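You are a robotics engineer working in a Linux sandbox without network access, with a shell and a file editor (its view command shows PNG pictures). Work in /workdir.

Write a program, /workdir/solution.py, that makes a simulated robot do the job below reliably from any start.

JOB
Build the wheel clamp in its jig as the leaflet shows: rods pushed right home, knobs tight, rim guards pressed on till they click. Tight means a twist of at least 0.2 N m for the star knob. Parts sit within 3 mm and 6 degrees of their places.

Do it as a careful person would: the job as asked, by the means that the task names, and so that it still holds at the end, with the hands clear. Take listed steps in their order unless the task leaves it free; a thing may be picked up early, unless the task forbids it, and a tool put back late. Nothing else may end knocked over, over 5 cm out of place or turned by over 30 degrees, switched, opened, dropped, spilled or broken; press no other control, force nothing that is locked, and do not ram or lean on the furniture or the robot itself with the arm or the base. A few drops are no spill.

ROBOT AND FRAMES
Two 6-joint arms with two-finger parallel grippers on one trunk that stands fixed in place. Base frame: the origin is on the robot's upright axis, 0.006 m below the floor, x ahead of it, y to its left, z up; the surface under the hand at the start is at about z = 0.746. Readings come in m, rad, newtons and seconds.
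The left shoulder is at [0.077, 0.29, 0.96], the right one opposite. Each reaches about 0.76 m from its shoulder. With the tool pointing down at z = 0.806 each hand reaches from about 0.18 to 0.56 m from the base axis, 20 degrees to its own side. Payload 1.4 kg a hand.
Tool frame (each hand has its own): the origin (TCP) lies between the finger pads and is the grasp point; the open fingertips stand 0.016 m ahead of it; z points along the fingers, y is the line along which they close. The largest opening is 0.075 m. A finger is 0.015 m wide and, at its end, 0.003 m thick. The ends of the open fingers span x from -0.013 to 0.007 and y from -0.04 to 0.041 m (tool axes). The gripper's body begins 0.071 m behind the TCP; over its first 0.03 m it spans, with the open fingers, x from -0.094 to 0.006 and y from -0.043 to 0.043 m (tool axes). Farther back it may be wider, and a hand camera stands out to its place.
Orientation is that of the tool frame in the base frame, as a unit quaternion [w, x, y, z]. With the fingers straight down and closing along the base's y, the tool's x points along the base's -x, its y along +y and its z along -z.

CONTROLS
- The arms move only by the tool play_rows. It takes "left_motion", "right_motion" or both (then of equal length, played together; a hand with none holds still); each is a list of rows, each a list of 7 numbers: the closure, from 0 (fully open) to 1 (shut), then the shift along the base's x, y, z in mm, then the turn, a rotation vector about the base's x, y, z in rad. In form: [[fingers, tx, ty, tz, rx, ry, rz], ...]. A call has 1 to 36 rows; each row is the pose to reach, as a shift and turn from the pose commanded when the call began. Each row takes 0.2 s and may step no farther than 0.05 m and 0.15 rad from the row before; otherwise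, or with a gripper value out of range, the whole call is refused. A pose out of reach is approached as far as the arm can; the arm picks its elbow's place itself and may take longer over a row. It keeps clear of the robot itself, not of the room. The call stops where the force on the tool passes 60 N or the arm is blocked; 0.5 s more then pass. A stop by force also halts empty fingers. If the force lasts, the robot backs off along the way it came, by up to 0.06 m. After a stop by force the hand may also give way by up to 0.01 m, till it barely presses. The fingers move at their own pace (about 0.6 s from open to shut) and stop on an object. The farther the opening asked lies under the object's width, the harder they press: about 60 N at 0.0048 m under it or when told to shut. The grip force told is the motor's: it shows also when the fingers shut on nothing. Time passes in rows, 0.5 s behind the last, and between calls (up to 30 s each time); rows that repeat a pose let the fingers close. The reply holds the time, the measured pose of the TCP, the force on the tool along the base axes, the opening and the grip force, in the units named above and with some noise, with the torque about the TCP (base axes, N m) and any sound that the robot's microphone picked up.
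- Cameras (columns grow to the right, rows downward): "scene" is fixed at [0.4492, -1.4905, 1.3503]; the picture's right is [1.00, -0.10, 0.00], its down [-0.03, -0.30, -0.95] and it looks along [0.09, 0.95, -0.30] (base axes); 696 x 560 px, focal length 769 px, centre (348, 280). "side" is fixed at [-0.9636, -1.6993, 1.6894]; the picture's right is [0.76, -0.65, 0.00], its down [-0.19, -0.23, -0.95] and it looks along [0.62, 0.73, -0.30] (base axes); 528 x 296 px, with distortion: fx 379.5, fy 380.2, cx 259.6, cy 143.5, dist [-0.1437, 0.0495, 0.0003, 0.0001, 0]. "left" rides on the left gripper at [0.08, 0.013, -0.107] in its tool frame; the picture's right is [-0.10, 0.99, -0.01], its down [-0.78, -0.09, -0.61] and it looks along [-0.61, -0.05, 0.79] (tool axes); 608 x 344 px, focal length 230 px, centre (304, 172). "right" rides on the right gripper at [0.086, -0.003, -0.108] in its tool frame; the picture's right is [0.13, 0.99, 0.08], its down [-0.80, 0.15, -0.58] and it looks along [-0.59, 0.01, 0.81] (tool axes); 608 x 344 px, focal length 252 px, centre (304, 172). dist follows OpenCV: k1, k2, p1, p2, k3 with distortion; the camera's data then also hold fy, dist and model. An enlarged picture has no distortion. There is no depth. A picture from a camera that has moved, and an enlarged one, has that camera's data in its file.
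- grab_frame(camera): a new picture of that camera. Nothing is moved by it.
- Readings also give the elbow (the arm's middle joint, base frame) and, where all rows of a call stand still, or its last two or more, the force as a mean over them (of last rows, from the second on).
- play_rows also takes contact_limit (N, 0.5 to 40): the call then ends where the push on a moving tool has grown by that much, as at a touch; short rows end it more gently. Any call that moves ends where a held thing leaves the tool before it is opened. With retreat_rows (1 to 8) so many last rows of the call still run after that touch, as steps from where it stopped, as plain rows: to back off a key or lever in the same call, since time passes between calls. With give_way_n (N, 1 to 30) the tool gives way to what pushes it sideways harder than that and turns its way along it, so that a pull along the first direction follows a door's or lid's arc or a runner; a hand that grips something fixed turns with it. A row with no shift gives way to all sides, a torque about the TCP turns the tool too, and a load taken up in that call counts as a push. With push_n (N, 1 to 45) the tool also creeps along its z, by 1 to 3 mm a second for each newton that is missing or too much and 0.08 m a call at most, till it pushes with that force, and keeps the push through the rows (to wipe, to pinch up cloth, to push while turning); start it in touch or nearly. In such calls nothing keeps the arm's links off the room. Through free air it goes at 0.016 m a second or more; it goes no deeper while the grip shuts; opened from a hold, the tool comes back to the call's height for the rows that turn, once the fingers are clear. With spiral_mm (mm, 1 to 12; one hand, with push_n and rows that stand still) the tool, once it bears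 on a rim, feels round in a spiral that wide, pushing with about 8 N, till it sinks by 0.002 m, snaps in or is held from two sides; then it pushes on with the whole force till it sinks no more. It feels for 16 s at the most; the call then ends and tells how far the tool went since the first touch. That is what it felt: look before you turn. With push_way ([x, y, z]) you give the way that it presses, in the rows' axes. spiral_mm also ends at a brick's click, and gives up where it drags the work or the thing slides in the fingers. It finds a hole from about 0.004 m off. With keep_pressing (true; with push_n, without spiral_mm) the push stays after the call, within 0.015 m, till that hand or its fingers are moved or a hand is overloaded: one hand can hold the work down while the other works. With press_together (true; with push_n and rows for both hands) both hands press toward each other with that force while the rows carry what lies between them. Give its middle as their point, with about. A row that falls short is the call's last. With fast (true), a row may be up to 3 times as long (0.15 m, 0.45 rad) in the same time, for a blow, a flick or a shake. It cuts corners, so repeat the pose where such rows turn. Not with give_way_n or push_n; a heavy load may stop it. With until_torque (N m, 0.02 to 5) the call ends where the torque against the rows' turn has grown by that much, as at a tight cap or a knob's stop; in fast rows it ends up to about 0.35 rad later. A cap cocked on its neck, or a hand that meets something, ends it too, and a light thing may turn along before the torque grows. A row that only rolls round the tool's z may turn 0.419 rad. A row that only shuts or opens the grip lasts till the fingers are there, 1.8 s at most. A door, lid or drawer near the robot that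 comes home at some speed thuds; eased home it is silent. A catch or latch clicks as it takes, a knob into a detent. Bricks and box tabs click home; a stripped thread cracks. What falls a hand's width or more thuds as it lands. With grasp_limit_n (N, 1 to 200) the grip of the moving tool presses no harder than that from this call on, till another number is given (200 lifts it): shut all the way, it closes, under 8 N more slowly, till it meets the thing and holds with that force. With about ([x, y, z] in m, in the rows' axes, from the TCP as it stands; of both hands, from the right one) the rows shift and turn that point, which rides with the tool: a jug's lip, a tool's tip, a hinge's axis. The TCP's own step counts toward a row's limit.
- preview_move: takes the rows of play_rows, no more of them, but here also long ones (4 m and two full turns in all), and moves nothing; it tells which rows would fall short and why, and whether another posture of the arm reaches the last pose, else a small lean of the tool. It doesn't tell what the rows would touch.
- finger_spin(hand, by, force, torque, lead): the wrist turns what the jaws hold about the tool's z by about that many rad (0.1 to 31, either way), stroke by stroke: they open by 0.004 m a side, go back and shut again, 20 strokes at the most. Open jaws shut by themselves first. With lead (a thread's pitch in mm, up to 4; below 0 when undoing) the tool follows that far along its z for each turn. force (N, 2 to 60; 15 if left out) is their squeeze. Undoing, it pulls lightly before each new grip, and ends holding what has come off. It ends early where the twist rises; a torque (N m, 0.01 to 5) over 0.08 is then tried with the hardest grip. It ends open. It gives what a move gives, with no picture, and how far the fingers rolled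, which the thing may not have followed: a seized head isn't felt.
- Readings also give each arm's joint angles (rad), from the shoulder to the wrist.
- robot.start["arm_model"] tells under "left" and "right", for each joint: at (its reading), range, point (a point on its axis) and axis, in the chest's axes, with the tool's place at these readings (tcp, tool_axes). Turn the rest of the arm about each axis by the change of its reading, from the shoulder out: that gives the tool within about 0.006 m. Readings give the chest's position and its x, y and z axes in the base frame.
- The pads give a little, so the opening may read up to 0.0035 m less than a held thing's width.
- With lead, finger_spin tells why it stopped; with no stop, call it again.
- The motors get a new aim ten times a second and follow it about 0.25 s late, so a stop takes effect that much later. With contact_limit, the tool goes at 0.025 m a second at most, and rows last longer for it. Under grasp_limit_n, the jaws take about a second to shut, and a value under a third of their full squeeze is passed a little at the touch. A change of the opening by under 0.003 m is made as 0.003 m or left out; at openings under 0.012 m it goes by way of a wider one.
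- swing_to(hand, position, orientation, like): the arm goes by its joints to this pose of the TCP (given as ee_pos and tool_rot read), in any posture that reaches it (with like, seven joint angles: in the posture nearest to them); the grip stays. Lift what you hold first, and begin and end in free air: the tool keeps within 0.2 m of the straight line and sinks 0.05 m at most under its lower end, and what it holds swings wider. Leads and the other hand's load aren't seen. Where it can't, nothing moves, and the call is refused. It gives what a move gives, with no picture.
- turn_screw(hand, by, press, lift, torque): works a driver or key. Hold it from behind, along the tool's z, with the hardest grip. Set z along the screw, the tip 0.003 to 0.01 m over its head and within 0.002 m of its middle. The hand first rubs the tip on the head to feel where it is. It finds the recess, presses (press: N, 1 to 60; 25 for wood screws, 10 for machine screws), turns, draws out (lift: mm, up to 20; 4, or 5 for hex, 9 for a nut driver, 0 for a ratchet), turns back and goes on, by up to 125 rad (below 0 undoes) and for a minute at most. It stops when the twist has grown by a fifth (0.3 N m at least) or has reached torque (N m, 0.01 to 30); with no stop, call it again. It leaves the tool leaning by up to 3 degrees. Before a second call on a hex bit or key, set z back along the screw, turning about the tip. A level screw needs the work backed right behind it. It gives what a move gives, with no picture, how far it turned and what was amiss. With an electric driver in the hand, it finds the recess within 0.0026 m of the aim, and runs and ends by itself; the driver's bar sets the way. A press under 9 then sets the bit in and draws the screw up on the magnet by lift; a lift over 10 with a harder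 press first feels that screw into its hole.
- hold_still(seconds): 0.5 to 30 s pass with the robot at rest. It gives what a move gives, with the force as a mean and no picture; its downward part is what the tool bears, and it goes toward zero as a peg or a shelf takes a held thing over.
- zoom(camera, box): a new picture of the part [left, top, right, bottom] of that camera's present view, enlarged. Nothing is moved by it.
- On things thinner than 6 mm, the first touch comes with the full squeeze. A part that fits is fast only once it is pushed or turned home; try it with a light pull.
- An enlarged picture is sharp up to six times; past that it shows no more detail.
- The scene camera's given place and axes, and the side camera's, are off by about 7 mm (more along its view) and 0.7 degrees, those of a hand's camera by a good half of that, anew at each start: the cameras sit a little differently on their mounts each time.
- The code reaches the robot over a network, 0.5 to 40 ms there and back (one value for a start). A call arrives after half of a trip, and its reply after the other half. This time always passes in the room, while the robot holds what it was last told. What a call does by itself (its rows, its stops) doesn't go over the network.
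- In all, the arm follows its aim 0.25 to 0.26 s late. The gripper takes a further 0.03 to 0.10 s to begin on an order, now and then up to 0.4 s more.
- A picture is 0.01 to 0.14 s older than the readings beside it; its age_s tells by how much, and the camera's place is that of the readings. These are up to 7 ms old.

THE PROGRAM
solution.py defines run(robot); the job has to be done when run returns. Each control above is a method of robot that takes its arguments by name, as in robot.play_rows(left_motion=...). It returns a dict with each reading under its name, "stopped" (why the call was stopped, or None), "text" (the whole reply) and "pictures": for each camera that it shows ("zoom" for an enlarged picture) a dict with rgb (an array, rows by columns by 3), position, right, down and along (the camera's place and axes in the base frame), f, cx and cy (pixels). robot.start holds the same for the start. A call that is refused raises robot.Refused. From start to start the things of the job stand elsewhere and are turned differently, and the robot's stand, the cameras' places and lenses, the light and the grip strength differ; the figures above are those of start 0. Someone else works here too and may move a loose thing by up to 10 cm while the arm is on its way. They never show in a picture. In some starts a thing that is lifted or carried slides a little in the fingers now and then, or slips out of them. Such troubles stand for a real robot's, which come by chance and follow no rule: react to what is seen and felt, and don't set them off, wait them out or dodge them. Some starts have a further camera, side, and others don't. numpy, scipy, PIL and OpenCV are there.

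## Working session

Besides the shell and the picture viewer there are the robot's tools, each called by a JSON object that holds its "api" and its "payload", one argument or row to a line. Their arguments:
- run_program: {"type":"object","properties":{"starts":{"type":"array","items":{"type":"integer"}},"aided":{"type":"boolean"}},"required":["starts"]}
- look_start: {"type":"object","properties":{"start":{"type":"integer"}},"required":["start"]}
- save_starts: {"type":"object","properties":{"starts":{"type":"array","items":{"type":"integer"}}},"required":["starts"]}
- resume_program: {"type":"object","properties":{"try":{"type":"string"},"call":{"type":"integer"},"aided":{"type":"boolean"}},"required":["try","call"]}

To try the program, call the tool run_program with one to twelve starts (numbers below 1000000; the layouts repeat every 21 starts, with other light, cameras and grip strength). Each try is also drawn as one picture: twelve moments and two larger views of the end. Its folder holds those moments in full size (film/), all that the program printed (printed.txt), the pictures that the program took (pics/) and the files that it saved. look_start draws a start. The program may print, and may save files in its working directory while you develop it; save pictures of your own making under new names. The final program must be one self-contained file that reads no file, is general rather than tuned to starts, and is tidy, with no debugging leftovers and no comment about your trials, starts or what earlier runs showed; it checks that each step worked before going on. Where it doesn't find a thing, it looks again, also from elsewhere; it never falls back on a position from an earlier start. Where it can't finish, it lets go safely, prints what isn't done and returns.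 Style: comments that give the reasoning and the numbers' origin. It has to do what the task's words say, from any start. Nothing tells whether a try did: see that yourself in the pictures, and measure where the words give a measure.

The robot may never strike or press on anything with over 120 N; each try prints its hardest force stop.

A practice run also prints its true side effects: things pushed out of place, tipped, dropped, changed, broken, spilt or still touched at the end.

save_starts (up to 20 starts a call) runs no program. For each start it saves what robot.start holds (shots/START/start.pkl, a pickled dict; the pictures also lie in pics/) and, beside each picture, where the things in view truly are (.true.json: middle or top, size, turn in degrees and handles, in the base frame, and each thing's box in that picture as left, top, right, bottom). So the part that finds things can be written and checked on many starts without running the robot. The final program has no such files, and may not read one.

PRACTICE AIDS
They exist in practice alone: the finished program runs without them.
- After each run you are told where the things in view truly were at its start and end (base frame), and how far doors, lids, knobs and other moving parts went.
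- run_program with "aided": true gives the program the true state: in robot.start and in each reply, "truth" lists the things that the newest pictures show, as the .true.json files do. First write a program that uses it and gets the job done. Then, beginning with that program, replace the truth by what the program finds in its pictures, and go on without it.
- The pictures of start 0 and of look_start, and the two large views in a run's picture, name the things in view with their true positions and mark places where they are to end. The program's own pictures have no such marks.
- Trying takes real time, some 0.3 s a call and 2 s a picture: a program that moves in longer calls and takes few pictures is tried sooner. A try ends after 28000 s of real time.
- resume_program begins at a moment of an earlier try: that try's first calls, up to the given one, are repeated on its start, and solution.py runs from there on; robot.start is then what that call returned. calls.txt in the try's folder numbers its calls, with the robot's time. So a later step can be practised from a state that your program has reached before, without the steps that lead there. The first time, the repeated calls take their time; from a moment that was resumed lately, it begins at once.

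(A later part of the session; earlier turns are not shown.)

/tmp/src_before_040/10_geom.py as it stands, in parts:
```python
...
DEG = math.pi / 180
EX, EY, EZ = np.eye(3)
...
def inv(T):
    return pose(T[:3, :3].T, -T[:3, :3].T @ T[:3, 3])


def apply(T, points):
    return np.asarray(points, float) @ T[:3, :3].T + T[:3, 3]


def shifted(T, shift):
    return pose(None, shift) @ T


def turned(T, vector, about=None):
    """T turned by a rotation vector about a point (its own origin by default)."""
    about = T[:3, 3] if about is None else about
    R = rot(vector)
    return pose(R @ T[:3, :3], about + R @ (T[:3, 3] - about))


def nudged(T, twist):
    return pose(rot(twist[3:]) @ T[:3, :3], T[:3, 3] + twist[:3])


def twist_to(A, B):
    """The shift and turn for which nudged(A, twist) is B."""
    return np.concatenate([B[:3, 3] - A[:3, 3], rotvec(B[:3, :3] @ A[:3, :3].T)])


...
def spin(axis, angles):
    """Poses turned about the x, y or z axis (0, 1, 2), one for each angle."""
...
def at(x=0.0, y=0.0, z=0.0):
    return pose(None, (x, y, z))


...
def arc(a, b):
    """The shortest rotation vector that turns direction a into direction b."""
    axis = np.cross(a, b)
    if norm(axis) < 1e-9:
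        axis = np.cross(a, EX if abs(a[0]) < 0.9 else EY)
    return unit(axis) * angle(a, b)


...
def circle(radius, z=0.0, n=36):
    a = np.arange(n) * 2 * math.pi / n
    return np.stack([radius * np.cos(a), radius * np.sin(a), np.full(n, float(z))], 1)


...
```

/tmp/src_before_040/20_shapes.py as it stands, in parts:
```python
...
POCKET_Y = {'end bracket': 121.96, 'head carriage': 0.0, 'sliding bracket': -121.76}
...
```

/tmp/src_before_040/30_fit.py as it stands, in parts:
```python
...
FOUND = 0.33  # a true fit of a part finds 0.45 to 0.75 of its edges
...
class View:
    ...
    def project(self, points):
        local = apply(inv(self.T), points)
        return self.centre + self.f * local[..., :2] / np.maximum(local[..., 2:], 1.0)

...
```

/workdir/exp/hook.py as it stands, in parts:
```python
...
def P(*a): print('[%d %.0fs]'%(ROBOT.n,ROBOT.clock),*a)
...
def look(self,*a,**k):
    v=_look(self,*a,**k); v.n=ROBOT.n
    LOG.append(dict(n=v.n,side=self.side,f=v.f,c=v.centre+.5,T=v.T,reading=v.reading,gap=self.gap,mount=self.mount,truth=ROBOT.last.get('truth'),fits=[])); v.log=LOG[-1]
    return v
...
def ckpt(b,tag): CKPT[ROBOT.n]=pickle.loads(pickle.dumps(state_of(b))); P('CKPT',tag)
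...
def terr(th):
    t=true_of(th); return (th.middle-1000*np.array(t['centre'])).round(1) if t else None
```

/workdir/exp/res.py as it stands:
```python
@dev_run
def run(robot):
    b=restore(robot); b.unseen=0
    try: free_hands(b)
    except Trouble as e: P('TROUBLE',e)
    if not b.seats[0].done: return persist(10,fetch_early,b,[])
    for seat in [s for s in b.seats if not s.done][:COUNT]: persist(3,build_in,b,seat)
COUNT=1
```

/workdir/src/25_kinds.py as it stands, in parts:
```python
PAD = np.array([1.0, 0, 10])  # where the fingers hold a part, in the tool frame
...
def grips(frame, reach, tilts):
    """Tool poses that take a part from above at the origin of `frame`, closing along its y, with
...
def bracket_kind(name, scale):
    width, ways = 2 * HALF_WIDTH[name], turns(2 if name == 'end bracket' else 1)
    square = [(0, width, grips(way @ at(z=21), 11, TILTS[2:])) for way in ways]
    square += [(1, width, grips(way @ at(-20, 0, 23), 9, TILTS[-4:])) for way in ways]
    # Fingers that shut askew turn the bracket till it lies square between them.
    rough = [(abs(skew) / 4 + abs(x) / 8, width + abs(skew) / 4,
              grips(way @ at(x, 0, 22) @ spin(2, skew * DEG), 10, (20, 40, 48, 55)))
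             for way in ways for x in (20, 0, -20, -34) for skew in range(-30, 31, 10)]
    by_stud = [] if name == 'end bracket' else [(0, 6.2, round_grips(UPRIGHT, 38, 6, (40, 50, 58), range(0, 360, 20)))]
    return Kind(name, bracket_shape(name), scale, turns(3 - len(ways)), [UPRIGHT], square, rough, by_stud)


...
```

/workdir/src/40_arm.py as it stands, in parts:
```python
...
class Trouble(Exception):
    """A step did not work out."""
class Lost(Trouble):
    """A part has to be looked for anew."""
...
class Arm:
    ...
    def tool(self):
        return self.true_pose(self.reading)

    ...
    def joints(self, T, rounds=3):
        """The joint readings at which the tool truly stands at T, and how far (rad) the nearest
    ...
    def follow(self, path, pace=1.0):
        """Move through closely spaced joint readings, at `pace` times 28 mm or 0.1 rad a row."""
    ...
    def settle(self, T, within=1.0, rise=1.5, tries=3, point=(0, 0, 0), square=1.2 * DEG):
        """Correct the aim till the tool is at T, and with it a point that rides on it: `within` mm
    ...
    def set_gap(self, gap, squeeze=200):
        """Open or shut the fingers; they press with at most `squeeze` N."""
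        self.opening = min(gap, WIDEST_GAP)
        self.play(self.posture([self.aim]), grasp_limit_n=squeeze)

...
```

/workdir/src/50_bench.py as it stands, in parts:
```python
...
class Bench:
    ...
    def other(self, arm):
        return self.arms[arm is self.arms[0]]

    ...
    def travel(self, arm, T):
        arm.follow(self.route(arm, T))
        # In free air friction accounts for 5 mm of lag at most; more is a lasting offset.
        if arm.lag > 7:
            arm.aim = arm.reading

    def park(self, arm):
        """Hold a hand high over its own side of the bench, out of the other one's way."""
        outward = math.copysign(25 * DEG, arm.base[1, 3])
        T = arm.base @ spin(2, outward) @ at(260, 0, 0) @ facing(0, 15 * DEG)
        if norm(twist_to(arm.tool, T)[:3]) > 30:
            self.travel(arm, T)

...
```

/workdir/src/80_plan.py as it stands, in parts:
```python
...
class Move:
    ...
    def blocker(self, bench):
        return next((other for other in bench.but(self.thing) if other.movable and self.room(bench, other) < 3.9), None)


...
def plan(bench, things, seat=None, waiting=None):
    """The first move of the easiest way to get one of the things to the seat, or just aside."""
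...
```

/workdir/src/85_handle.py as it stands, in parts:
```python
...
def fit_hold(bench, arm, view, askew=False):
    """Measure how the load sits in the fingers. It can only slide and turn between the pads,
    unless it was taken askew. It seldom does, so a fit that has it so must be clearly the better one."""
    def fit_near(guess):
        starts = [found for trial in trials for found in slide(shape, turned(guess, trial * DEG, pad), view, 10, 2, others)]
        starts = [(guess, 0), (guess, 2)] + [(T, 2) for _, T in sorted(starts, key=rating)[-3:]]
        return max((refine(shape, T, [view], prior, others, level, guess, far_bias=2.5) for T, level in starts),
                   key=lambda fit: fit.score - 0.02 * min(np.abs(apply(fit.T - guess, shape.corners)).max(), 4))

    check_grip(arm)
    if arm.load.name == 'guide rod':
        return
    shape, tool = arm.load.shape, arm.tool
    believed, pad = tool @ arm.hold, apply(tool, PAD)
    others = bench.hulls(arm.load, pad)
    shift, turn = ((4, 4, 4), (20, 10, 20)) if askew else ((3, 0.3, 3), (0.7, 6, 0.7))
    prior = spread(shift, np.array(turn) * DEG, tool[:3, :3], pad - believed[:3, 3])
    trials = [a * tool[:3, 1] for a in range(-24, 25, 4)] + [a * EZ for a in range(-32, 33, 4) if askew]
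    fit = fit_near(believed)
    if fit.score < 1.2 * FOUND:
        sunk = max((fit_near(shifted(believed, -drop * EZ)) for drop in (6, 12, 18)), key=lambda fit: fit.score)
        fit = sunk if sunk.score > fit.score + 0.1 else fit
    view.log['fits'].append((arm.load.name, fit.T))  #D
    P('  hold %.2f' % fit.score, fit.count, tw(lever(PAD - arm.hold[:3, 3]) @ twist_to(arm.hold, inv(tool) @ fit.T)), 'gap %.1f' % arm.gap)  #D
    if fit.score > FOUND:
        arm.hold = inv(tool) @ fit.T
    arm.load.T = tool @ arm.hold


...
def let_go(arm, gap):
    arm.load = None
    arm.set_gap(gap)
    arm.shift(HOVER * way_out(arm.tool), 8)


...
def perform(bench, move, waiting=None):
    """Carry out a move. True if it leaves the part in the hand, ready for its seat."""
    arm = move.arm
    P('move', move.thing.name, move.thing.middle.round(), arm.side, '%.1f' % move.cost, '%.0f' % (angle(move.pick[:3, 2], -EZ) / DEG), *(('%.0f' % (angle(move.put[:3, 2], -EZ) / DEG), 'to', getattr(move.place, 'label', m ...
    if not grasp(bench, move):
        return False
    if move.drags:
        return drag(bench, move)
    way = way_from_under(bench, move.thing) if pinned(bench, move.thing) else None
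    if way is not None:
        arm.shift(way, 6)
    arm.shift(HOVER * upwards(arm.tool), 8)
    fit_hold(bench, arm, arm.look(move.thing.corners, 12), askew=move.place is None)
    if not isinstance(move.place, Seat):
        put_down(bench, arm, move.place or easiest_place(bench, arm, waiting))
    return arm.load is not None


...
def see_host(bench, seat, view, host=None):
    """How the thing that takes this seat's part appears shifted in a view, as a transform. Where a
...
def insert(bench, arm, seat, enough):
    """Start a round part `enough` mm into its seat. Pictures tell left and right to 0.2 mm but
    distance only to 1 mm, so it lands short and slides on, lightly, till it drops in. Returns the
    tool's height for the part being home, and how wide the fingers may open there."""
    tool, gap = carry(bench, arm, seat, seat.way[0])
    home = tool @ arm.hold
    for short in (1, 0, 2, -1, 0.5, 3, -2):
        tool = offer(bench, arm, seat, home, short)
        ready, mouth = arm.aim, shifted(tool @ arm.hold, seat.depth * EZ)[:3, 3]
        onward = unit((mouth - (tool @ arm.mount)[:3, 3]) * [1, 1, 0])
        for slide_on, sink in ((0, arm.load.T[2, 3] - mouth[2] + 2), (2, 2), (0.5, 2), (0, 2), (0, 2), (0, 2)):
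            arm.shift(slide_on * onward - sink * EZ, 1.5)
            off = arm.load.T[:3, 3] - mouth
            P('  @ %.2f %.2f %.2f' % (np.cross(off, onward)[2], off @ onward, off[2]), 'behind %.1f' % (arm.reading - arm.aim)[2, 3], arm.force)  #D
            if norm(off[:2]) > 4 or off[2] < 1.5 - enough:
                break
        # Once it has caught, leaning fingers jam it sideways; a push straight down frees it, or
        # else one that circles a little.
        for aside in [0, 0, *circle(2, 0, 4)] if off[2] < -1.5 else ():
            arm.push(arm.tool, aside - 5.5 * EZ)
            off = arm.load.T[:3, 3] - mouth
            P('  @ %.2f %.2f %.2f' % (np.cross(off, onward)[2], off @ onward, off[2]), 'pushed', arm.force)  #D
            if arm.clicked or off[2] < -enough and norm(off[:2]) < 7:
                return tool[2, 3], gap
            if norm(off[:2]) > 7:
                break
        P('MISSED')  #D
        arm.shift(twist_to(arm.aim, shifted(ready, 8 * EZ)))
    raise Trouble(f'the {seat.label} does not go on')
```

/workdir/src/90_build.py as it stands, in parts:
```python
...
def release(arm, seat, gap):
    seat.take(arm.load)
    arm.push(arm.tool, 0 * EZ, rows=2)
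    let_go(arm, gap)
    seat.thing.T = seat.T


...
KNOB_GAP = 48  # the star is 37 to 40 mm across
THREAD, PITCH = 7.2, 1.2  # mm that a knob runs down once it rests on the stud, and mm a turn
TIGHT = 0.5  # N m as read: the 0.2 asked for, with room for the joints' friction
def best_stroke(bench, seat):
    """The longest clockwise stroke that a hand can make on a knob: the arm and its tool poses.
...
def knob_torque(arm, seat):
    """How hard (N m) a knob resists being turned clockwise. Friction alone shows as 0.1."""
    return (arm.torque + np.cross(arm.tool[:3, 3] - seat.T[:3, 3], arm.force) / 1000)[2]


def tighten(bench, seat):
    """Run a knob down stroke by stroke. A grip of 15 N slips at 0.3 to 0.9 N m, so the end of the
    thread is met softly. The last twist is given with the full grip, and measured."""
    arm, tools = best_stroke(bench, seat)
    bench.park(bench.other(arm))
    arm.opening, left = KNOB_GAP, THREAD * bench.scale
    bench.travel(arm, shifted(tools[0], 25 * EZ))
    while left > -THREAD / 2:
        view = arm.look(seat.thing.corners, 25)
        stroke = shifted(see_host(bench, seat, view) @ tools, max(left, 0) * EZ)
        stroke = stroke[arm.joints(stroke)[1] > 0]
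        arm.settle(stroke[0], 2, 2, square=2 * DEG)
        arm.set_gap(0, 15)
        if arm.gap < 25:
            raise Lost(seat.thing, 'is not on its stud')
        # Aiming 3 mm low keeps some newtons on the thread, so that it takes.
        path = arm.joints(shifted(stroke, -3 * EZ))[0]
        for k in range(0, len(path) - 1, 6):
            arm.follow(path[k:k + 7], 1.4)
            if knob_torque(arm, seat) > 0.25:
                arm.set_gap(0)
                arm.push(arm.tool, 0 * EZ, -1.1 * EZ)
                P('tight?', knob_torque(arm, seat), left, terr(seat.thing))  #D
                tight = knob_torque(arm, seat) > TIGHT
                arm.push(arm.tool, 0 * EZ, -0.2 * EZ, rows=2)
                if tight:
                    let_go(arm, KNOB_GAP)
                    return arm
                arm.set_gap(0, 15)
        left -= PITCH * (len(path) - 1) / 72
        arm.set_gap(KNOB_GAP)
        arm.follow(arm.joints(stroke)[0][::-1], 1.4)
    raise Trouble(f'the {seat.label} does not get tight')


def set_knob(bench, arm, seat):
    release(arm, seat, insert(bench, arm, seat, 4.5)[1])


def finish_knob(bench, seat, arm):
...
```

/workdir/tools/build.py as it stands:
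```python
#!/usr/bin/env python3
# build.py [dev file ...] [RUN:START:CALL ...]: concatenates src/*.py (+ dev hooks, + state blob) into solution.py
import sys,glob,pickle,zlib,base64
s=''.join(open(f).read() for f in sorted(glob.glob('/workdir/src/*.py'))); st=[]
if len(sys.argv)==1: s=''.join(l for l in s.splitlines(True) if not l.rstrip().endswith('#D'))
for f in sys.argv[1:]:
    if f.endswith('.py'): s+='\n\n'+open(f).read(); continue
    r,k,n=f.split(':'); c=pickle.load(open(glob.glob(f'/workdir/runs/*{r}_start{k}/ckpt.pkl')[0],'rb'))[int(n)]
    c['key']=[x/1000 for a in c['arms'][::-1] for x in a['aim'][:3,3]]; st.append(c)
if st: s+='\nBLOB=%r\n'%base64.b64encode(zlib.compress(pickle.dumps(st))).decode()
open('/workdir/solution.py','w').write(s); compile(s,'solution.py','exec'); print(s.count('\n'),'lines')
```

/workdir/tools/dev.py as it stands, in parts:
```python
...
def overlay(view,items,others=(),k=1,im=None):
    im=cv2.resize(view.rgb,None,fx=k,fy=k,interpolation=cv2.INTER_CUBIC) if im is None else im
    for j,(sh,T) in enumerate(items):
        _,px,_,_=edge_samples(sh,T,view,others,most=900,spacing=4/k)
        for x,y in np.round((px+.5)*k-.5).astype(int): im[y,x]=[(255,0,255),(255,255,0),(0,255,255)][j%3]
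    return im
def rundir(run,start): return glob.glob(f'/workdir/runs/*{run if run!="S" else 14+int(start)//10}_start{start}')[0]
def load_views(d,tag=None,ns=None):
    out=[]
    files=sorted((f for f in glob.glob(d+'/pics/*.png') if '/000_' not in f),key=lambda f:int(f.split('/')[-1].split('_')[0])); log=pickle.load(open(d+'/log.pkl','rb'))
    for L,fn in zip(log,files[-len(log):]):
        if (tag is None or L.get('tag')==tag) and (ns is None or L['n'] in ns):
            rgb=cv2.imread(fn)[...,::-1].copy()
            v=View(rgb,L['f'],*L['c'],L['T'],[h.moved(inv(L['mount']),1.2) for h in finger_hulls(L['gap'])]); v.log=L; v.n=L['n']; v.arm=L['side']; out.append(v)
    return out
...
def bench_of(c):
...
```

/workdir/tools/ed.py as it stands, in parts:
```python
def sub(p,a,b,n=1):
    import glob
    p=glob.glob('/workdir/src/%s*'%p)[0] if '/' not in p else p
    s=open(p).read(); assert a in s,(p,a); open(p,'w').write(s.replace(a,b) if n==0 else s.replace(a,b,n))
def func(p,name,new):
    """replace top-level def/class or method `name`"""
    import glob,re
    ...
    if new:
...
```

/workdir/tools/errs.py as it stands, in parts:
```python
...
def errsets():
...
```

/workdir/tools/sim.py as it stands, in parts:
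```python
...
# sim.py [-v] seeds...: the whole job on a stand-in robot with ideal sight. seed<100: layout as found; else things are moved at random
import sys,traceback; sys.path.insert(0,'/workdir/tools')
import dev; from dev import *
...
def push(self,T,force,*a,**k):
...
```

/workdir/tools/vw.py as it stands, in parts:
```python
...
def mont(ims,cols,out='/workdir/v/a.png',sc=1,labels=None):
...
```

```bash
cd /workdir && cat > /tmp/e2.py <<'EOF'
import sys; sys.path.insert(0,'/workdir/tools')
from ed import *
sub('50_',"""        # In free air friction accounts for 5 mm of lag at most; more is a lasting offset.
        if arm.lag > 7:
            arm.aim = arm.reading
""","""        # The aim is only reckoned from the rows, so it drifts. In free air and without a load
        # the lag averages to nothing, so a part of it is put down to that drift each time.
        if not arm.load or arm.lag > 12:
            arm.aim = nudged(arm.aim, 0.4 * twist_to(arm.aim, arm.reading))
""")
sub('85_',"""        for aside in [0, 0, *circle(2, 0, 4)] if off[2] < -1.5 else ():
            arm.push(arm.tool, aside - 5.5 * EZ)""","""        for force in [-5.5 * EZ, -7 * EZ, *circle(2, -7, 4)] if off[2] < -1.5 else ():
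            arm.push(arm.tool, force)""")
func('90_','tighten','''
def tighten(bench, seat):
    """Run a knob down stroke by stroke. A grip of 15 N slips at 0.3 to 0.9 N m, so the end of the
    thread is met softly. What twist is still missing there is given with the full grip."""
    knob, (arm, tools) = seat.thing, best_stroke(bench, seat)
    bench.park(bench.other(arm))
    arm.opening, left = KNOB_GAP, (knob.T - seat.T)[2, 3]
    bench.travel(arm, shifted(tools[0], 25 * EZ))
    while left > -THREAD / 2:
        knob.T = shifted(seat.T, max(left, 0) * EZ)
        stroke = shifted(see_host(bench, seat, arm.look(knob.corners, 25)) @ tools, max(left, 0) * EZ)
        stroke = stroke[arm.joints(stroke)[1] > 0]
        arm.settle(stroke[0], 2, 2, square=2 * DEG)
        arm.set_gap(0, 15)
        if arm.gap < 25:
            raise Lost(knob, 'is not on its stud')
        # Aiming 3 mm low keeps some newtons on the thread, so that it takes.
        path = arm.joints(shifted(stroke, -3 * EZ))[0]
        for k in range(0, len(path) - 1, 6):
            arm.follow(path[k:k + 7], 1.4)
            if knob_torque(arm, seat) > TIGHT / 2:
                if knob_torque(arm, seat) < TIGHT:
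                    arm.set_gap(0)
                    arm.push(arm.tool, 0 * EZ, -1.1 * EZ)
                P('tight?', knob_torque(arm, seat), left, terr(seat.thing))  #D
                tight = knob_torque(arm, seat) >= TIGHT
                arm.push(arm.tool, 0 * EZ, -0.2 * EZ, rows=2)
                if tight:
                    let_go(arm, KNOB_GAP)
                    knob.T = seat.T
                    return arm
                arm.set_gap(0, 15)
        left -= PITCH * (len(path) - 1) / 72
        arm.set_gap(KNOB_GAP)
        arm.follow(arm.joints(stroke)[0][::-1], 1.4)
    raise Trouble(f'the {seat.label} does not get tight')
''')
sub('90_',"""    release(arm, seat, insert(bench, arm, seat, 4.5)[1])
""","""    release(arm, seat, insert(bench, arm, seat, 4.5)[1])
    seat.thing.T = shifted(seat.T, THREAD * bench.scale * EZ)
""")
EOF
python3 /tmp/e2.py; tools/lg 049 44 140 262 'move|TROUBLE|hold|locate' 150 | tail -22; tools/show 049 44 205-232 3 0.7
```

```text
[194] hold 0.48 190 [-0.54 -0.05 0.58 -0.01 0.9 0.05] gap 14.7
[202] locate clamp claw 0.50 312 [-0.67 -0.5 3.47 0. 0. 0. ] dz 3.5 None
[202] move end bracket [655. 161. 758.] left 8.9 48 ROUGH
[204] locate end bracket 0.43 361 [6.1 -7.08 3.46 0. 0. -0.5 ] dz 3.5 None
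[204] move end bracket [661. 154. 758.] left 3361.4 48 ROUGH
[206] locate end bracket 0.44 362 [2.08 -0.07 3.25 -0. 0. -0.05] dz 3.2 None
[210] locate end bracket 0.41 319 [-1.23 -0.91 -0.24 0. 0. -0.23] dz 3.0 None
[214] locate end bracket 0.39 262 [-5.83 1.66 1.91 0. -0. 0.1 ] dz 4.9 None
[221] hold 0.46 214 [9.11 -4.01 -2.85 23.79 2.02 20.68] gap 33.3
[223] hold 0.51 220 [-0.05 -0.03 -0.1 -0.02 -0.03 0.04] gap 33.3
[230] locate end bracket 0.29 282 [-9.84 -3.73 -3.26 3.4 -5.01 0.17] dz -9.1 None
[230] TROUBLE a end bracket did not stay where it was put
[241] locate end bracket 0.52 363 [-1.12 -2.23 -1.4 -1.01 -0.53 0.14] dz -2.0 None
[241] move end bracket [630. 408. 758.] left 4.9 30 30 to end bracket
[243] locate end bracket 0.56 305 [0.52 -0.54 0.9 -0. -0. -0.26] dz 0.9 None
[247] locate end bracket 0.52 314 [0.03 1.21 0.23 -0. -0. 0.19] dz 1.1 None
[251] locate end bracket 0.50 308 [0. -0.04 0.03 -0. -0. -0.1 ] dz 1.2 None
[255] hold 0.63 234 [-0.47 -0.01 -1.28 0. 0.07 -0.17] gap 33.6
[257] hold 0.56 235 [0.24 0.06 -0. -0.15 -0.15 0.08] gap 33.6
[258] hold 0.57 235 [0.15 -0.04 -0.15 0. 0.03 0.04] gap 33.6
[260] hold 0.53 234 [-0.12 0. 0.15 0.04 -0.04 -0.05] gap 33.6
[262] hold 0.53 234 [0.07 -0. -0.07 -0.02 0.02 0.03] gap 33.6
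```

View /workdir/v/a.png

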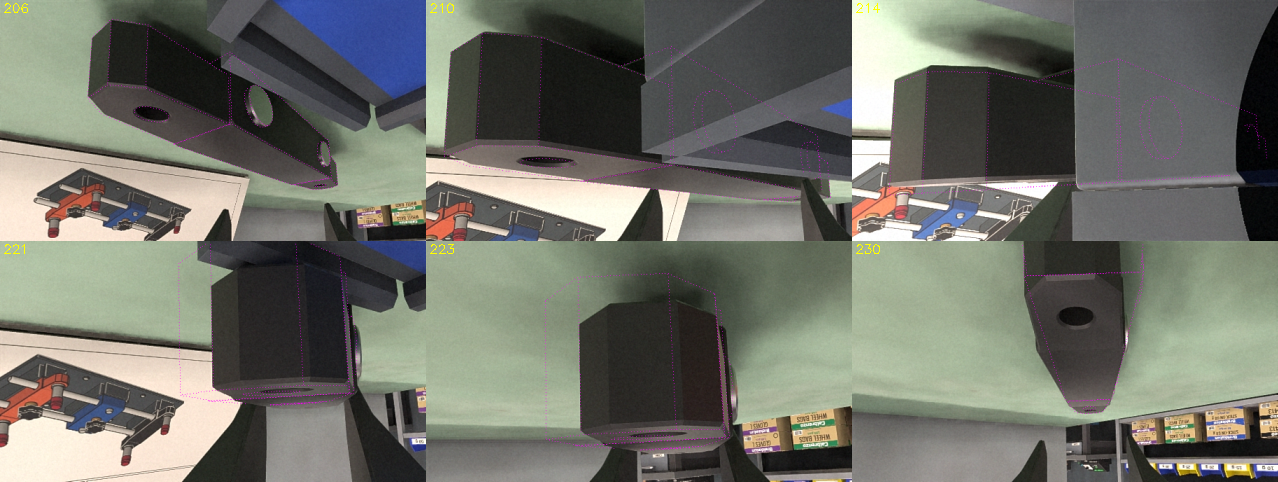

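```bash
cd /workdir && cat > /tmp/e3.py <<'EOF'
import sys; sys.path.insert(0,'/workdir/tools')
from ed import *
sub('25_',"""    by_stud = [""","""    # Leaning across it, they hold it between its near side and its far upper edge.
    rough += [(abs(lean) / 3 + abs(x) / 8, width + 0.4 * abs(lean), grips(way @ at(x, 0, 22) @ spin(0, lean * DEG), 7, (0, 15, 30)))
              for way in ways for x in (20, 0, -20) for lean in (-26, -19, -12, 12, 19, 26)]
    by_stud = [""")
sub('85_',"""    fit = fit_near(believed)
    if fit.score < 1.2 * FOUND:""","""    fit = fit_near(believed)
    if askew and arm.load.name in POCKET_Y:
        squared = turned(believed, arc(believed[:3, 1], np.sign(arm.hold[1, 1]) * tool[:3, 1]), pad)
        fit = max(fit, fit_near(squared), key=lambda fit: fit.score)
    if fit.score < 1.2 * FOUND:""")
sub('85_',"askew=move.place is None","askew=move.rough")
EOF
python3 /tmp/e3.py; cat > /tmp/t13.py <<'EOF'
import sys; sys.path.insert(0,'/workdir/tools')
from dev import *; from errs import *
d=rundir('049',44); C=pickle.load(open(d+'/ckpt.pkl','rb')); print(sorted(C)[:5])
b=bench_of(C[min(C)]); b.unseen=0; t=[t for t in b.things if t.name=='end bracket'][0]; T0=t.T
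v0,v1=load_views(d,ns=[214,221]); arm=b.arms[1]
arm.reading=v0.log['reading']; arm.hold=inv(arm.tool)@v0.log['fits'][0][1]; arm.load=t; arm.reading=v1.log['reading']; arm.gap=33.3
fit_hold(b,arm,v1,True); print(arm.hold); arm.load=None
mont([overlay(v1,[(t.shape,t.T)])],1)
S=errsets()
def go(b,t):
    T0=t.T
    for k,c in list(S.items())[::3]:
        for a,d in zip(b.arms,c['arms']): a.errors,a.told_mount=d['errors'],d['told_mount']
        t.T=T0; t0=time.time()
        try:
            m=plan(b,[t],[s for s in b.seats if s.name==t.name][0]); print(k,m.arm.side,'%.1f'%m.cost,'D' if m.drags else 'R' if m.rough else 'S','gap %.0f'%m.gap,m.pick[:3,2],'y',(inv(t.T)@m.pick)[:3,1],m.blocker(b) and m.blocker(b).name,'%.1fs'%(time.time()-t0),flush=True)
        except Trouble as e: print(k,e)
t.T=shifted(T0,np.array([661,154,758])-apply(T0,t.kind.middle)); go(b,t)
b=bench_of(S[48]); b.unseen=0; go(b,[t for t in b.things if t.name=='sliding bracket'][0])
EOF
OMP_NUM_THREADS=1 python3 /tmp/t13.py
```

```text
[134, 177, 230, 273, 310]
  hold 0.48 221 [ 3.85 -9.25  7.32 23.87  1.64 19.98] gap 33.3
[[-0.64 -0.01 -0.77 19.37]
 [-0.02  1.    0.01 -3.03]
 [ 0.77  0.02 -0.64 28.42]
 [ 0.    0.    0.    1.  ]]
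0 left 5.1 R gap 58 [ 0.41 -0.14 -0.9 ] y [-0.   -0.9   0.44] None 0.0s
11 left 5.1 R gap 58 [ 0.41 -0.14 -0.9 ] y [ 0.    0.9  -0.44] None 0.0s
14 left 5.1 R gap 58 [ 0.41 -0.14 -0.9 ] y [-0.   -0.9   0.44] None 0.0s
17 left 5.1 R gap 58 [ 0.41 -0.14 -0.9 ] y [ 0.    0.9  -0.44] None 0.0s
2 left 5.1 R gap 58 [ 0.41 -0.14 -0.9 ] y [ 0.    0.9  -0.44] None 0.0s
5 left 5.1 R gap 58 [ 0.41 -0.14 -0.9 ] y [ 0.    0.9  -0.44] None 0.0s
8 left 5.1 R gap 58 [ 0.41 -0.14 -0.9 ] y [-0.   -0.9   0.44] None 0.0s
23 left 5.1 R gap 58 [ 0.41 -0.14 -0.9 ] y [ 0.    0.9  -0.44] None 0.0s
31 left 5.1 R gap 58 [ 0.41 -0.14 -0.9 ] y [ 0.    0.9  -0.44] None 0.0s
35 left 5.1 R gap 58 [ 0.41 -0.14 -0.9 ] y [-0.   -0.9   0.44] None 0.0s
44 left 5.1 R gap 58 [ 0.41 -0.14 -0.9 ] y [ 0.    0.9  -0.44] None 0.0s
55 left 5.1 R gap 58 [ 0.41 -0.14 -0.9 ] y [ 0.    0.9  -0.44] None 0.0s
0 left 8.9 R gap 56 [ 0.59  0.57 -0.57] y [ 0.5   0.87 -0.  ] None 0.0s
11 left 8.6 R gap 56 [ 0.59  0.57 -0.57] y [ 0.5   0.87 -0.  ] None 0.0s
14 left 10.7 R gap 56 [ 0.59  0.57 -0.57] y [ 0.5   0.87 -0.  ] None 0.0s
17 left 3.0 D gap 20 [ 0.7   0.48 -0.53] y [ 0.64  0.77 -0.  ] end bracket 1.1s
2 left 7.8 R gap 56 [ 0.59  0.57 -0.57] y [ 0.5   0.87 -0.  ] None 0.0s
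5 left 3.4 D gap 20 [ 0.7   0.48 -0.53] y [ 0.64  0.77 -0.  ] end bracket 1.1s
8 left 2.9 D gap 20 [ 0.7   0.48 -0.53] y [ 0.64  0.77 -0.  ] end bracket 1.0s
23 left 8.7 R gap 56 [ 0.59  0.57 -0.57] y [ 0.5   0.87 -0.  ] None 0.0s
31 left 8.8 R gap 56 [ 0.59  0.57 -0.57] y [ 0.5   0.87 -0.  ] None 0.0s
35 left 9.0 R gap 56 [ 0.59  0.57 -0.57] y [ 0.5   0.87 -0.  ] None 0.0s
44 left 2.7 D gap 20 [ 0.7   0.48 -0.53] y [ 0.64  0.77 -0.  ] end bracket 1.0s
55 left 9.0 R gap 56 [ 0.59  0.57 -0.57] y [ 0.5   0.87 -0.  ] None 0.0s
```

```bash
cd /workdir && python3 - <<'EOF'
import sys; sys.path.insert(0,'/workdir/tools')
from ed import *
sub('85_',"""        squared = turned(believed, arc(believed[:3, 1], np.sign(arm.hold[1, 1]) * tool[:3, 1]), pad)
        fit = max(fit, fit_near(squared), key=lambda fit: fit.score)""","""        squared = turned(arm.hold, arc(arm.hold[:3, 1], np.sign(arm.hold[1, 1]) * EY), PAD)
        fit = max(fit, fit_near(tool @ shifted(squared, -squared[1, 3] * EY)), key=lambda fit: fit.score)""")
EOF
OMP_NUM_THREADS=1 python3 /tmp/t13.py | head -6; tools/lg 045 23 100 260 CKPT 100 | head -3
sed -i 's/if not b.seats\[0\].done: return/if EARLY and not b.seats[0].done: return/; s/^COUNT=1/COUNT=1; EARLY=0/' exp/res.py
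```

```text
[134, 177, 230, 273, 310]
  hold 0.49 229 [ 3.86 -9.52  7.28 24.    1.67 20.11] gap 33.3
[[-0.64 -0.01 -0.77 19.37]
 [-0.03  1.    0.01 -3.28]
 [ 0.77  0.02 -0.64 28.38]
 [ 0.    0.    0.    1.  ]]
[134] CKPT stock
[199] CKPT earlyTraceback (most recent call last):
  File "/tmp/t13.py", line 18, in <module>
    t.T=shifted(T0,np.array([661,154,758])-apply(T0,t.kind.middle)); go(b,t)
                                                                     ~~^^^^^
  File "/tmp/t13.py", line 16, in go
    m=plan(b,[t],[s for s in b.seats if s.name==t.name][0]); print(k,m.arm.side,'%.1f'%m.cost,'D' if m.drags else 'R' if m.rough else 'S','gap %.0f'%m.gap,m.pick[:3,2],'y',(inv(t.T)@m.pick)[:3,1],m.blocker(b) and m.blocker(b).name,'%.1fs'%(time.time()-t0),flush=True)
                                                             ~~~~~^^^^^^^^^^^^^^^^^^^^^^^^^^^^^^^^^^^^^^^^^^^^^^^^^^^^^^^^^^^^^^^^^^^^^^^^^^^^^^^^^^^^^^^^^^^^^^^^^^^^^^^^^^^^^^^^^^^^^^^^^^^^^^^^^^^^^^^^^^^^^^^^^^^^^^^^^^^^^^^^^^^^^^^^^^^^^^^^^^^^^^^^^^^^^^^^^^^^^^^^^
BrokenPipeError: [Errno 32] Broken pipe
Exception ignored on flushing sys.stdout:
BrokenPipeError: [Errno 32] Broken pipe
```

View /workdir/v/a.png

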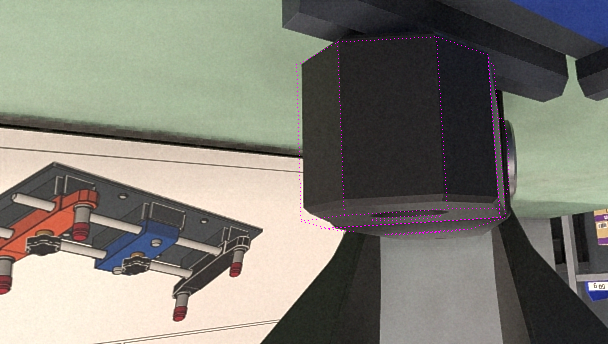

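```bash
cd /workdir && python3 tools/build.py exp/hook.py exp/res.py 049:44:177 045:23:199
```

```text
3076 lines
```

{"api": "resume_program", "payload": {
  "try": "049_start44",
  "call": 177
}}

```text
start 44: the program ran to its end; ended at 424 s after 73 calls; force stops 0; side effects: none; picture: runs/050_start44/film.png
truly, at the start (base frame, m): end bracket middle [0.663, 0.159, 0.757], turned -19.0 degrees; head carriage middle [0.365, 0.48, 0.764], turned 179.0 degrees; sliding bracket middle [0.495, 0.393, 0.764], turned 158.0 degrees; guide rod middle [0.316, 0.148, 0.749], turned 180.0 degrees; guide rod middle [0.393, 0.106, 0.762], turned 178.0 degrees; clamp claw middle [0.545, 0.076, 0.781], turned -173.0 degrees; clamp claw middle [0.412, -0.452, 0.773], turned -79.0 degrees; clamp claw middle [0.452, -0.089, 0.773], turned 169.0 degrees; clamp claw middle [0.549, -0.273, 0.773], turned -98.0 degrees; star knob middle [0.666, -0.079, 0.757], turned -121.0 degrees; star knob middle [0.629, -0.147, 0.757], turned -159.0 degrees; rim guard middle [0.348, -0.1, 0.751], turned 137.0 degrees; rim guard middle [0.335, -0.235, 0.759], turned 8.0 degrees; rim guard middle [0.352, -0.193, 0.761], turned -94.0 degrees; rim guard middle [0.355, -0.266, 0.761], turned -115.0 degrees
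truly, at the end (base frame, m): end bracket middle [0.542, 0.242, 0.789], turned -92.0 degrees; head carriage middle [0.365, 0.48, 0.764], turned 179.0 degrees; sliding bracket middle [0.495, 0.393, 0.764], turned 158.0 degrees; guide rod middle [0.316, 0.148, 0.749], turned 180.0 degrees; guide rod middle [0.393, 0.106, 0.762], turned 178.0 degrees; clamp claw middle [0.545, 0.076, 0.781], turned -173.0 degrees; clamp claw middle [0.412, -0.452, 0.773], turned -79.0 degrees; clamp claw middle [0.452, -0.089, 0.773], turned 169.0 degrees; clamp claw middle [0.549, -0.273, 0.773], turned -98.0 degrees; star knob middle [0.666, -0.079, 0.757], turned -121.0 degrees; star knob middle [0.629, -0.147, 0.757], turned -159.0 degrees; rim guard middle [0.348, -0.1, 0.751], turned 137.0 degrees; rim guard middle [0.35, -0.043, 0.751], turned 133.0 degrees; rim guard middle [0.352, -0.193, 0.761], turned -94.0 degrees; rim guard middle [0.382, -0.404, 0.753], turned -115.0 degrees; leaflet middle [0.864, 0.0, 0.875], turned -92.0 degrees
```

```bash
cd /workdir && tools/lg 050 44 0 100 'move|TROUBLE|hold|locate|#|CKPT' 150 | head -24; tools/show 050 44 1-24 3 0.7
```

```text
[2] move end bracket [655. 161. 758.] left 4.9 35 ROUGH
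[5] locate end bracket 0.52 329 [7.67 -5.76 3.28 0. 0. -0.17] dz 3.3 None
[5] move end bracket [663. 155. 758.] left 5.1 26 ROUGH
[7] locate end bracket 0.61 300 [-4.8 1.63 2.97 0. 0. 0.04] dz 3.0 None
[11] locate end bracket 0.55 349 [-0.95 1.65 -0.2 -0. 0. 0.11] dz 2.8 None
[14] locate end bracket 0.53 355 [-0.38 1.59 -0.75 -0. -0. 0.12] dz 2.0 None
[19] hold 0.53 276 [-0.98 -0.39 3.97 10.65 -0.52 -0.34] gap 35.4
[21] hold 0.41 266 [-0.69 0.51 4.47 5.49 -0.47 -0.03] gap 33.3
[21] TROUBLE the end bracket cannot be put down as it is held
[23] hold 0.51 268 [0.59 0.61 -1.09 3.07 0.68 0.27] gap 33.3
[39] locate end bracket 0.64 364 [2.11 -0.65 -1.43 -0.75 -0.48 -0.41] dz 1.0 None
[39] move end bracket [488. 543. 758.] left 3.6 5 5 to end bracket
[41] locate end bracket 0.55 322 [-2.36 2.17 2.07 -0. 0. 0.52] dz 2.1 None
[44] locate end bracket 0.56 318 [-0.33 -0.32 0.01 0. -0. -0.17] dz 2.1 None
[48] locate end bracket 0.55 314 [0.55 0.1 1.26 -0. 0. -0.04] dz 3.3 None
[54] hold 0.55 244 [0.95 -0.07 2.31 -0. 0.44 -0.04] gap 33.6
[56] hold 0.54 246 [-0.21 -0.09 0.63 -0.78 -0.46 -0.12] gap 33.6
[57] hold 0.54 247 [-0.07 0.06 -0.15 -0.23 0.01 0.02] gap 33.6
[59] hold 0.56 247 [0.01 0.02 0.1 -0.25 0.02 0.01] gap 33.6
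[61] hold 0.56 248 [-0.01 0.01 0.08 -0.23 -0.03 0.02] gap 33.6
[63] hold 0.55 247 [-0.04 0.04 -0.12 -0.05 0.01 0.07] gap 33.6
[65] hold 0.55 247 [0.02 -0.06 0.07 -0.05 -0.02 -0.05] gap 33.6
[73] CKPT end bracket
```

View /workdir/v/a.png

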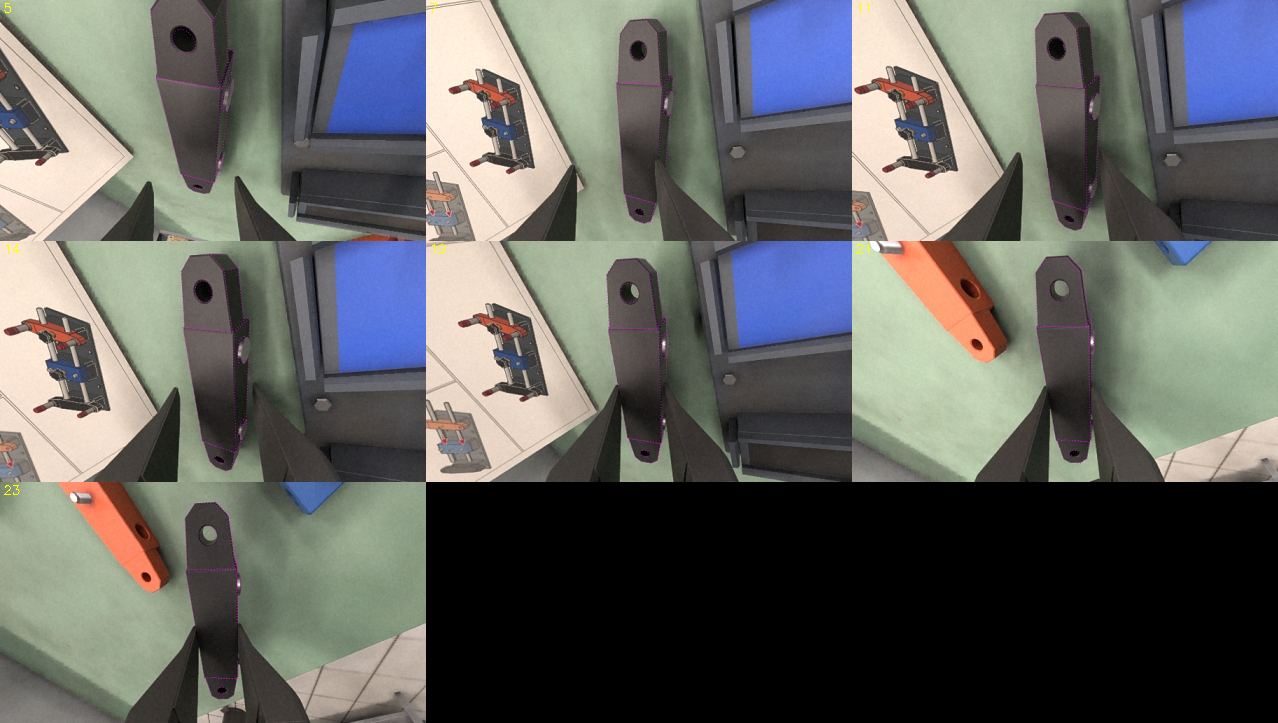

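```bash
cd /workdir && python3 - <<'EOF'
import sys; sys.path.insert(0,'/workdir/tools')
from ed import *
sub('85_',"""    shape, tool = arm.load.shape, arm.tool
""","""    shape, tool = arm.load.shape, arm.tool
    askew = askew or arm.load.name in POCKET_Y and abs(arm.hold[1, 1]) < math.cos(4 * DEG)
""")
EOF
cat tools/sim.py
```

```text
#!/usr/bin/env python3
# sim.py [-v] seeds...: the whole job on a stand-in robot with ideal sight. seed<100: layout as found; else things are moved at random
import sys,traceback; sys.path.insert(0,'/workdir/tools')
import dev; from dev import *
G=dev.__dict__; V='-v' in sys.argv; OUT=[]
class Refused(Exception): pass
class Fake:
    def __init__(s,b): s.b=b; s.cmd={a.side:a.aim.copy() for a in b.arms}; s.gap={a.side:a.gap for a in b.arms}; s.t=0; s.n=0
    def play_rows(s,**k):
        b=s.b; arm=next(a for a in b.arms if a.side+'_motion' in k); rows=np.array(k[arm.side+'_motion']); c=s.cmd[arm.side]
        Ts=np.array([c]+[nudged(c,r[1:]) for r in rows]); s.t+=.5+.2*len(rows); s.n+=1
        for A,B in zip(Ts,Ts[1:]):
            t=twist_to(A,B)
            if norm(t[:3])>50 or norm(t[3:])>.15: raise Refused('step')
        own=arm.own_room(arm.posture(Ts)).min()
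        if own<0: warn('own %.0f'%own)
        gap=75*(1-rows[-1,0])
        if gap<1: gap=max(s.gap[arm.side]-12*(s.gap[arm.side]!=getattr(s,'shut',0)),8); s.shut=gap
        tools=arm.true_pose(Ts[1:]); balls=hand_balls(gap,arm.mount); pad=apply(tools[-1],PAD)
        for t in b.but(arm.load):
            if min(t.distance(np.array([pad,apply(tools[0],PAD)]),20))>12:
                cl=b.clearance(tools,balls,[t],False).min()
                if cl<0: warn('hit %s %.0f'%(t.name,cl))
        s.cmd[arm.side]=Ts[-1]; s.gap[arm.side]=gap; x,y,z,w=Rotation.from_matrix(Ts[-1][:3,:3]).as_quat(); p=arm.side
        return {p+'_tool_rot':[w,x,y,z],p+'_ee_pos':Ts[-1][:3,3]/1000,p+'_finger_gap':gap/1000,p+'_force':[0,0,0],p+'_ft_torque':[0,0,0]}
def where(): return '>'.join(f.name for f in traceback.extract_stack() if '/src/' in f.filename and f.name not in('persist','build_in','play','follow','bring','<genexpr>','perform'))
def warn(m):
    m='!%s@%s'%(m,where())
    if m not in OUT[-3:]: OUT.append(m)
    if V: print(m)
def P_(*a):
    if V and not str(a[0]).startswith(' '): print(*a)
    if a[0]=='move': OUT.append('%s%s%s%s'%(a[1].split()[-1][:2],a[3][0].upper(),a[4].split('.')[0],'+' if not isinstance(a[-1],str) else '~' if a[-1]=='ROUGH' else '')+(str(a[2][:2]) if float(a[4])>25 else ''))
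    if a[0]=='TROUBLE' and 'gone from' not in str(a[1]): OUT.append('!T<%s>'%str(a[1])[-150:])
    if a[0]=='shove' and float(a[2])>12: OUT.append('shove'+a[2])
def look(self,points=None,margin=0):
    v=self.view(); v.log=dict(fits=[]); v.f*=3; v.centre=v.centre*3; v.size=v.size*3; return v
def share(b,t,v,T=None):
    T=t.T if T is None else T
    n=len(edge_samples(t.shape,T,v,b.hulls(t,t.middle),200)[0]); return n/max(len(edge_samples(t.shape,T,v,(),200)[0]),1)
def best_fit_(b,t,views,reach,fresh=False):
    if hasattr(t,'gone'): return Fit(t.T)
    sh=min(share(b,t,v) for v in views)
    if sh<.45: warn('hidden %s %.2f'%(t.name,sh))
    return Fit(t.T,.6*(sh>.25),2)
def seek_(b,kind,near=None):
    t=next(t for t in ALL if t not in b.things and t.name==kind.name); b.unseen=UNSEEN
    look_round(b,circle(150)+[*t.middle[:2],b.table],3)
    t.T=t.__dict__.pop('gone',t.T); t.lost=False; t.seat=None
    if not inspect(b,t): warn('not inspected')
    b.things.append(t); b.unseen=0
def scatter(b,t,rng,far=100,drop=False):
    for _ in range(200):
        T=t.T
        if drop and t.name not in POCKET_Y and t.name!='guide rod': T=at(*t.middle[:2],b.table)@spin(2,rng.uniform(0,7))@t.kind.rests[rng.integers(len(t.kind.rests))]
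        T=shifted(turned(T,rng.uniform(-.3,.3)*EZ),np.r_[unit(rng.normal(size=2))*far*rng.uniform(.3,1),b.table-apply(T,t.shape.corners)[:,2].min()])
        h=next(o for o in b.things if o.name=='holder'); loc=apply(inv(h.T),apply(T,t.shape.corners))
        if (np.abs(loc[:,:2])<[46,106]).all(): T=shifted(T,7.4*b.scale*EZ)
        m=apply(T,t.kind.middle); r=min(norm((m-a.base[:3,3])[:2]) for a in b.arms); r0=min(norm((t.middle-a.base[:3,3])[:2]) for a in b.arms)
        if r<max(690,r0) and b.on_mat(apply(T,t.shape.corners)).min()>3 and b.clearance(shifted(T,2*EZ)[None],t.kind.balls(),b.but(t),False)[0]>1.5 and all(o.distance(apply(T,t.shape.corners)+z*EZ,30).min()>6 for o in b.but(t) if o.loose or o.name=='leaflet' for z in (0,40,80)): return T
    return t.T
_grasp=grasp
def grasp_(b,m):
    if RNG and m.thing.loose and RNG.random()<.06: m.thing.gone=scatter(b,m.thing,RNG,drop=RNG.random()<.5); OUT.append('(moved)')
    return _grasp(b,m)
def see_host_(b,seat,v):
    sh=share(b,seat.host.thing if seat.host else b.jig,v)
    if sh<.25: warn('host hidden %.1f'%sh)
    return np.eye(4)
def push(self,T,force,*a,**k):
    self.clicked=True
    if force[2]==-5.5: self.shift(-1.5*EZ)
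def torque(arm,seat): seat.k=getattr(seat,'k',0)+1; return 1.0*(seat.k>9)
_stroke=best_stroke
def stroke_(b,seat): a,t=_stroke(b,seat); OUT.append('{%d}'%len(t)); return a,t
Arm.look=look; Arm.push=push
G.update(traceback=traceback,P=P_,terr=lambda t:0,ckpt=lambda *a:None,best_fit=best_fit_,seek=seek_,grasp=grasp_,fit_hold=lambda *a,**k:None,see_host=see_host_,knob_torque=torque,best_stroke=stroke_,
  seen_rise=lambda *a:-1,right_way_round=lambda *a:True,fit_rod=lambda sh,T,*a:Fit(T,.6,2),print=lambda *a:None)
def make(seed):
    global RNG,ALL
    b=state(seed%20 if seed%20!=18 else 8); b.unseen=0; RNG=np.random.default_rng(seed) if seed>=100 else None
    for t in b.things:
        if t.name in('holder','rack'): t.T=at(*t.T[:2,3],b.table)@spin(2,heading(t.T[:3,0]))
        if t.loose: t.T=grounded(b,t.kind,t.T,t.middle+EZ)
    if RNG:
        o=state(RNG.integers(20))
        for a,c in zip(b.arms,o.arms): a.errors,a.told_mount=c.errors,c.told_mount
        for t in b.things:
            if t.loose and RNG.random()<.6: t.T=scatter(b,t,RNG,drop=t.name=='rim guard')
    R=Fake(b); ALL=list(b.things)
    for a in b.arms: a.robot=R
    return b
if __name__=='__main__':
  for seed in [int(a) for a in sys.argv[1:] if a[0]!='-']:
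    OUT.clear(); t0=time.time(); b=make(seed); res='ok'
    try:
        with contextlib.suppress(Trouble): persist(8,fetch_early,b,[])
        for seat in b.seats: OUT.append('|'); persist(6,build_in,b,seat)
    except Exception as e:
        res='FAIL'
        if not isinstance(e,Trouble): traceback.print_exc()
        pickle.dump(dict(table=b.table,scale=b.scale,border=b.border,unseen=0,things=[(t.name,t.T,t.seat and b.seats.index(t.seat)) for t in b.things],arms=[dict(errors=a.errors,told_mount=a.told_mount,aim=a.aim,opening=a.opening,hold=a.hold,load=a.load and b.things.index(a.load)) for a in b.arms]),open(f'/tmp/fail{seed}.pkl','wb'))
    bad=[o for o in OUT if o[0]=='!' or '[' in o or o.startswith('shove') or o[0]=='{' and int(o[1:-1])<14]
    print(seed,res,'%.0fs/%.0fs'%(time.time()-t0,b.arms[0].robot.t),' '.join(OUT if '-a' in sys.argv else dict.fromkeys(bad)),flush=True)
```

```bash
cd /workdir && ls shots; sed -i 's/persist(8,fetch_early/persist(10,fetch_early/; s/persist(6,build_in/persist(8,build_in/; s/if force\[2\]==-5.5/if force[2] in(-5.5,-7)/' tools/sim.py; cat > /tmp/t14.py <<'EOF'
import sys; sys.path.insert(0,'/workdir/tools')
from dev import *
ims=[];lab=[]
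for d in sorted(glob.glob('/workdir/runs/04[0359]_*')):
    C=pickle.load(open(d+'/ckpt.pkl','rb'))
    if not C: continue
    b=bench_of(C[min(C)]); L=[t for t in b.things if t.name=='leaflet']
    if not L: continue
    c=apply(L[0].T,[(0,211,300),(0,-211,300),(0,-211,0),(0,211,0)]); best=(0,None)
    g=apply(L[0].T,[(0,y,z) for y in np.linspace(-200,200,7) for z in np.linspace(10,290,5)])
    for v in load_views(d,ns=range(50,110)):
        p=v.project(g); ok=((p>0)&(p<v.size)).all(1)&(apply(inv(v.T),g)[:,2]>0)&~((abs(p[:,0]-304)<130)&(p[:,1]>230))
        if (apply(inv(v.T),c)[:,2]>0).all() and ok.sum()>best[0]: best=(ok.sum(),v)
    if best[0]<20: continue
    v=best[1]; H=cv2.getPerspectiveTransform(np.float32(v.project(c)),np.float32([(0,0),(280,0),(280,200),(0,200)]))
    ims.append(cv2.warpPerspective(v.rgb,H,(280,200))); lab.append(d.split('start')[1])
print(len(ims)); mont(ims[:25],5,labels=lab)
EOF
python3 /tmp/t14.py
```

```text
0
1
10
11
12
13
14
15
16
17
18
19
2
21
27
3
4
42
48
5
6
7
8
9Traceback (most recent call last):
  File "/tmp/t14.py", line 5, in <module>
    C=pickle.load(open(d+'/ckpt.pkl','rb'))
                  ~~~~^^^^^^^^^^^^^^^^^^^^
FileNotFoundError: [Errno 2] No such file or directory: '/workdir/runs/040_start3/ckpt.pkl'
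```

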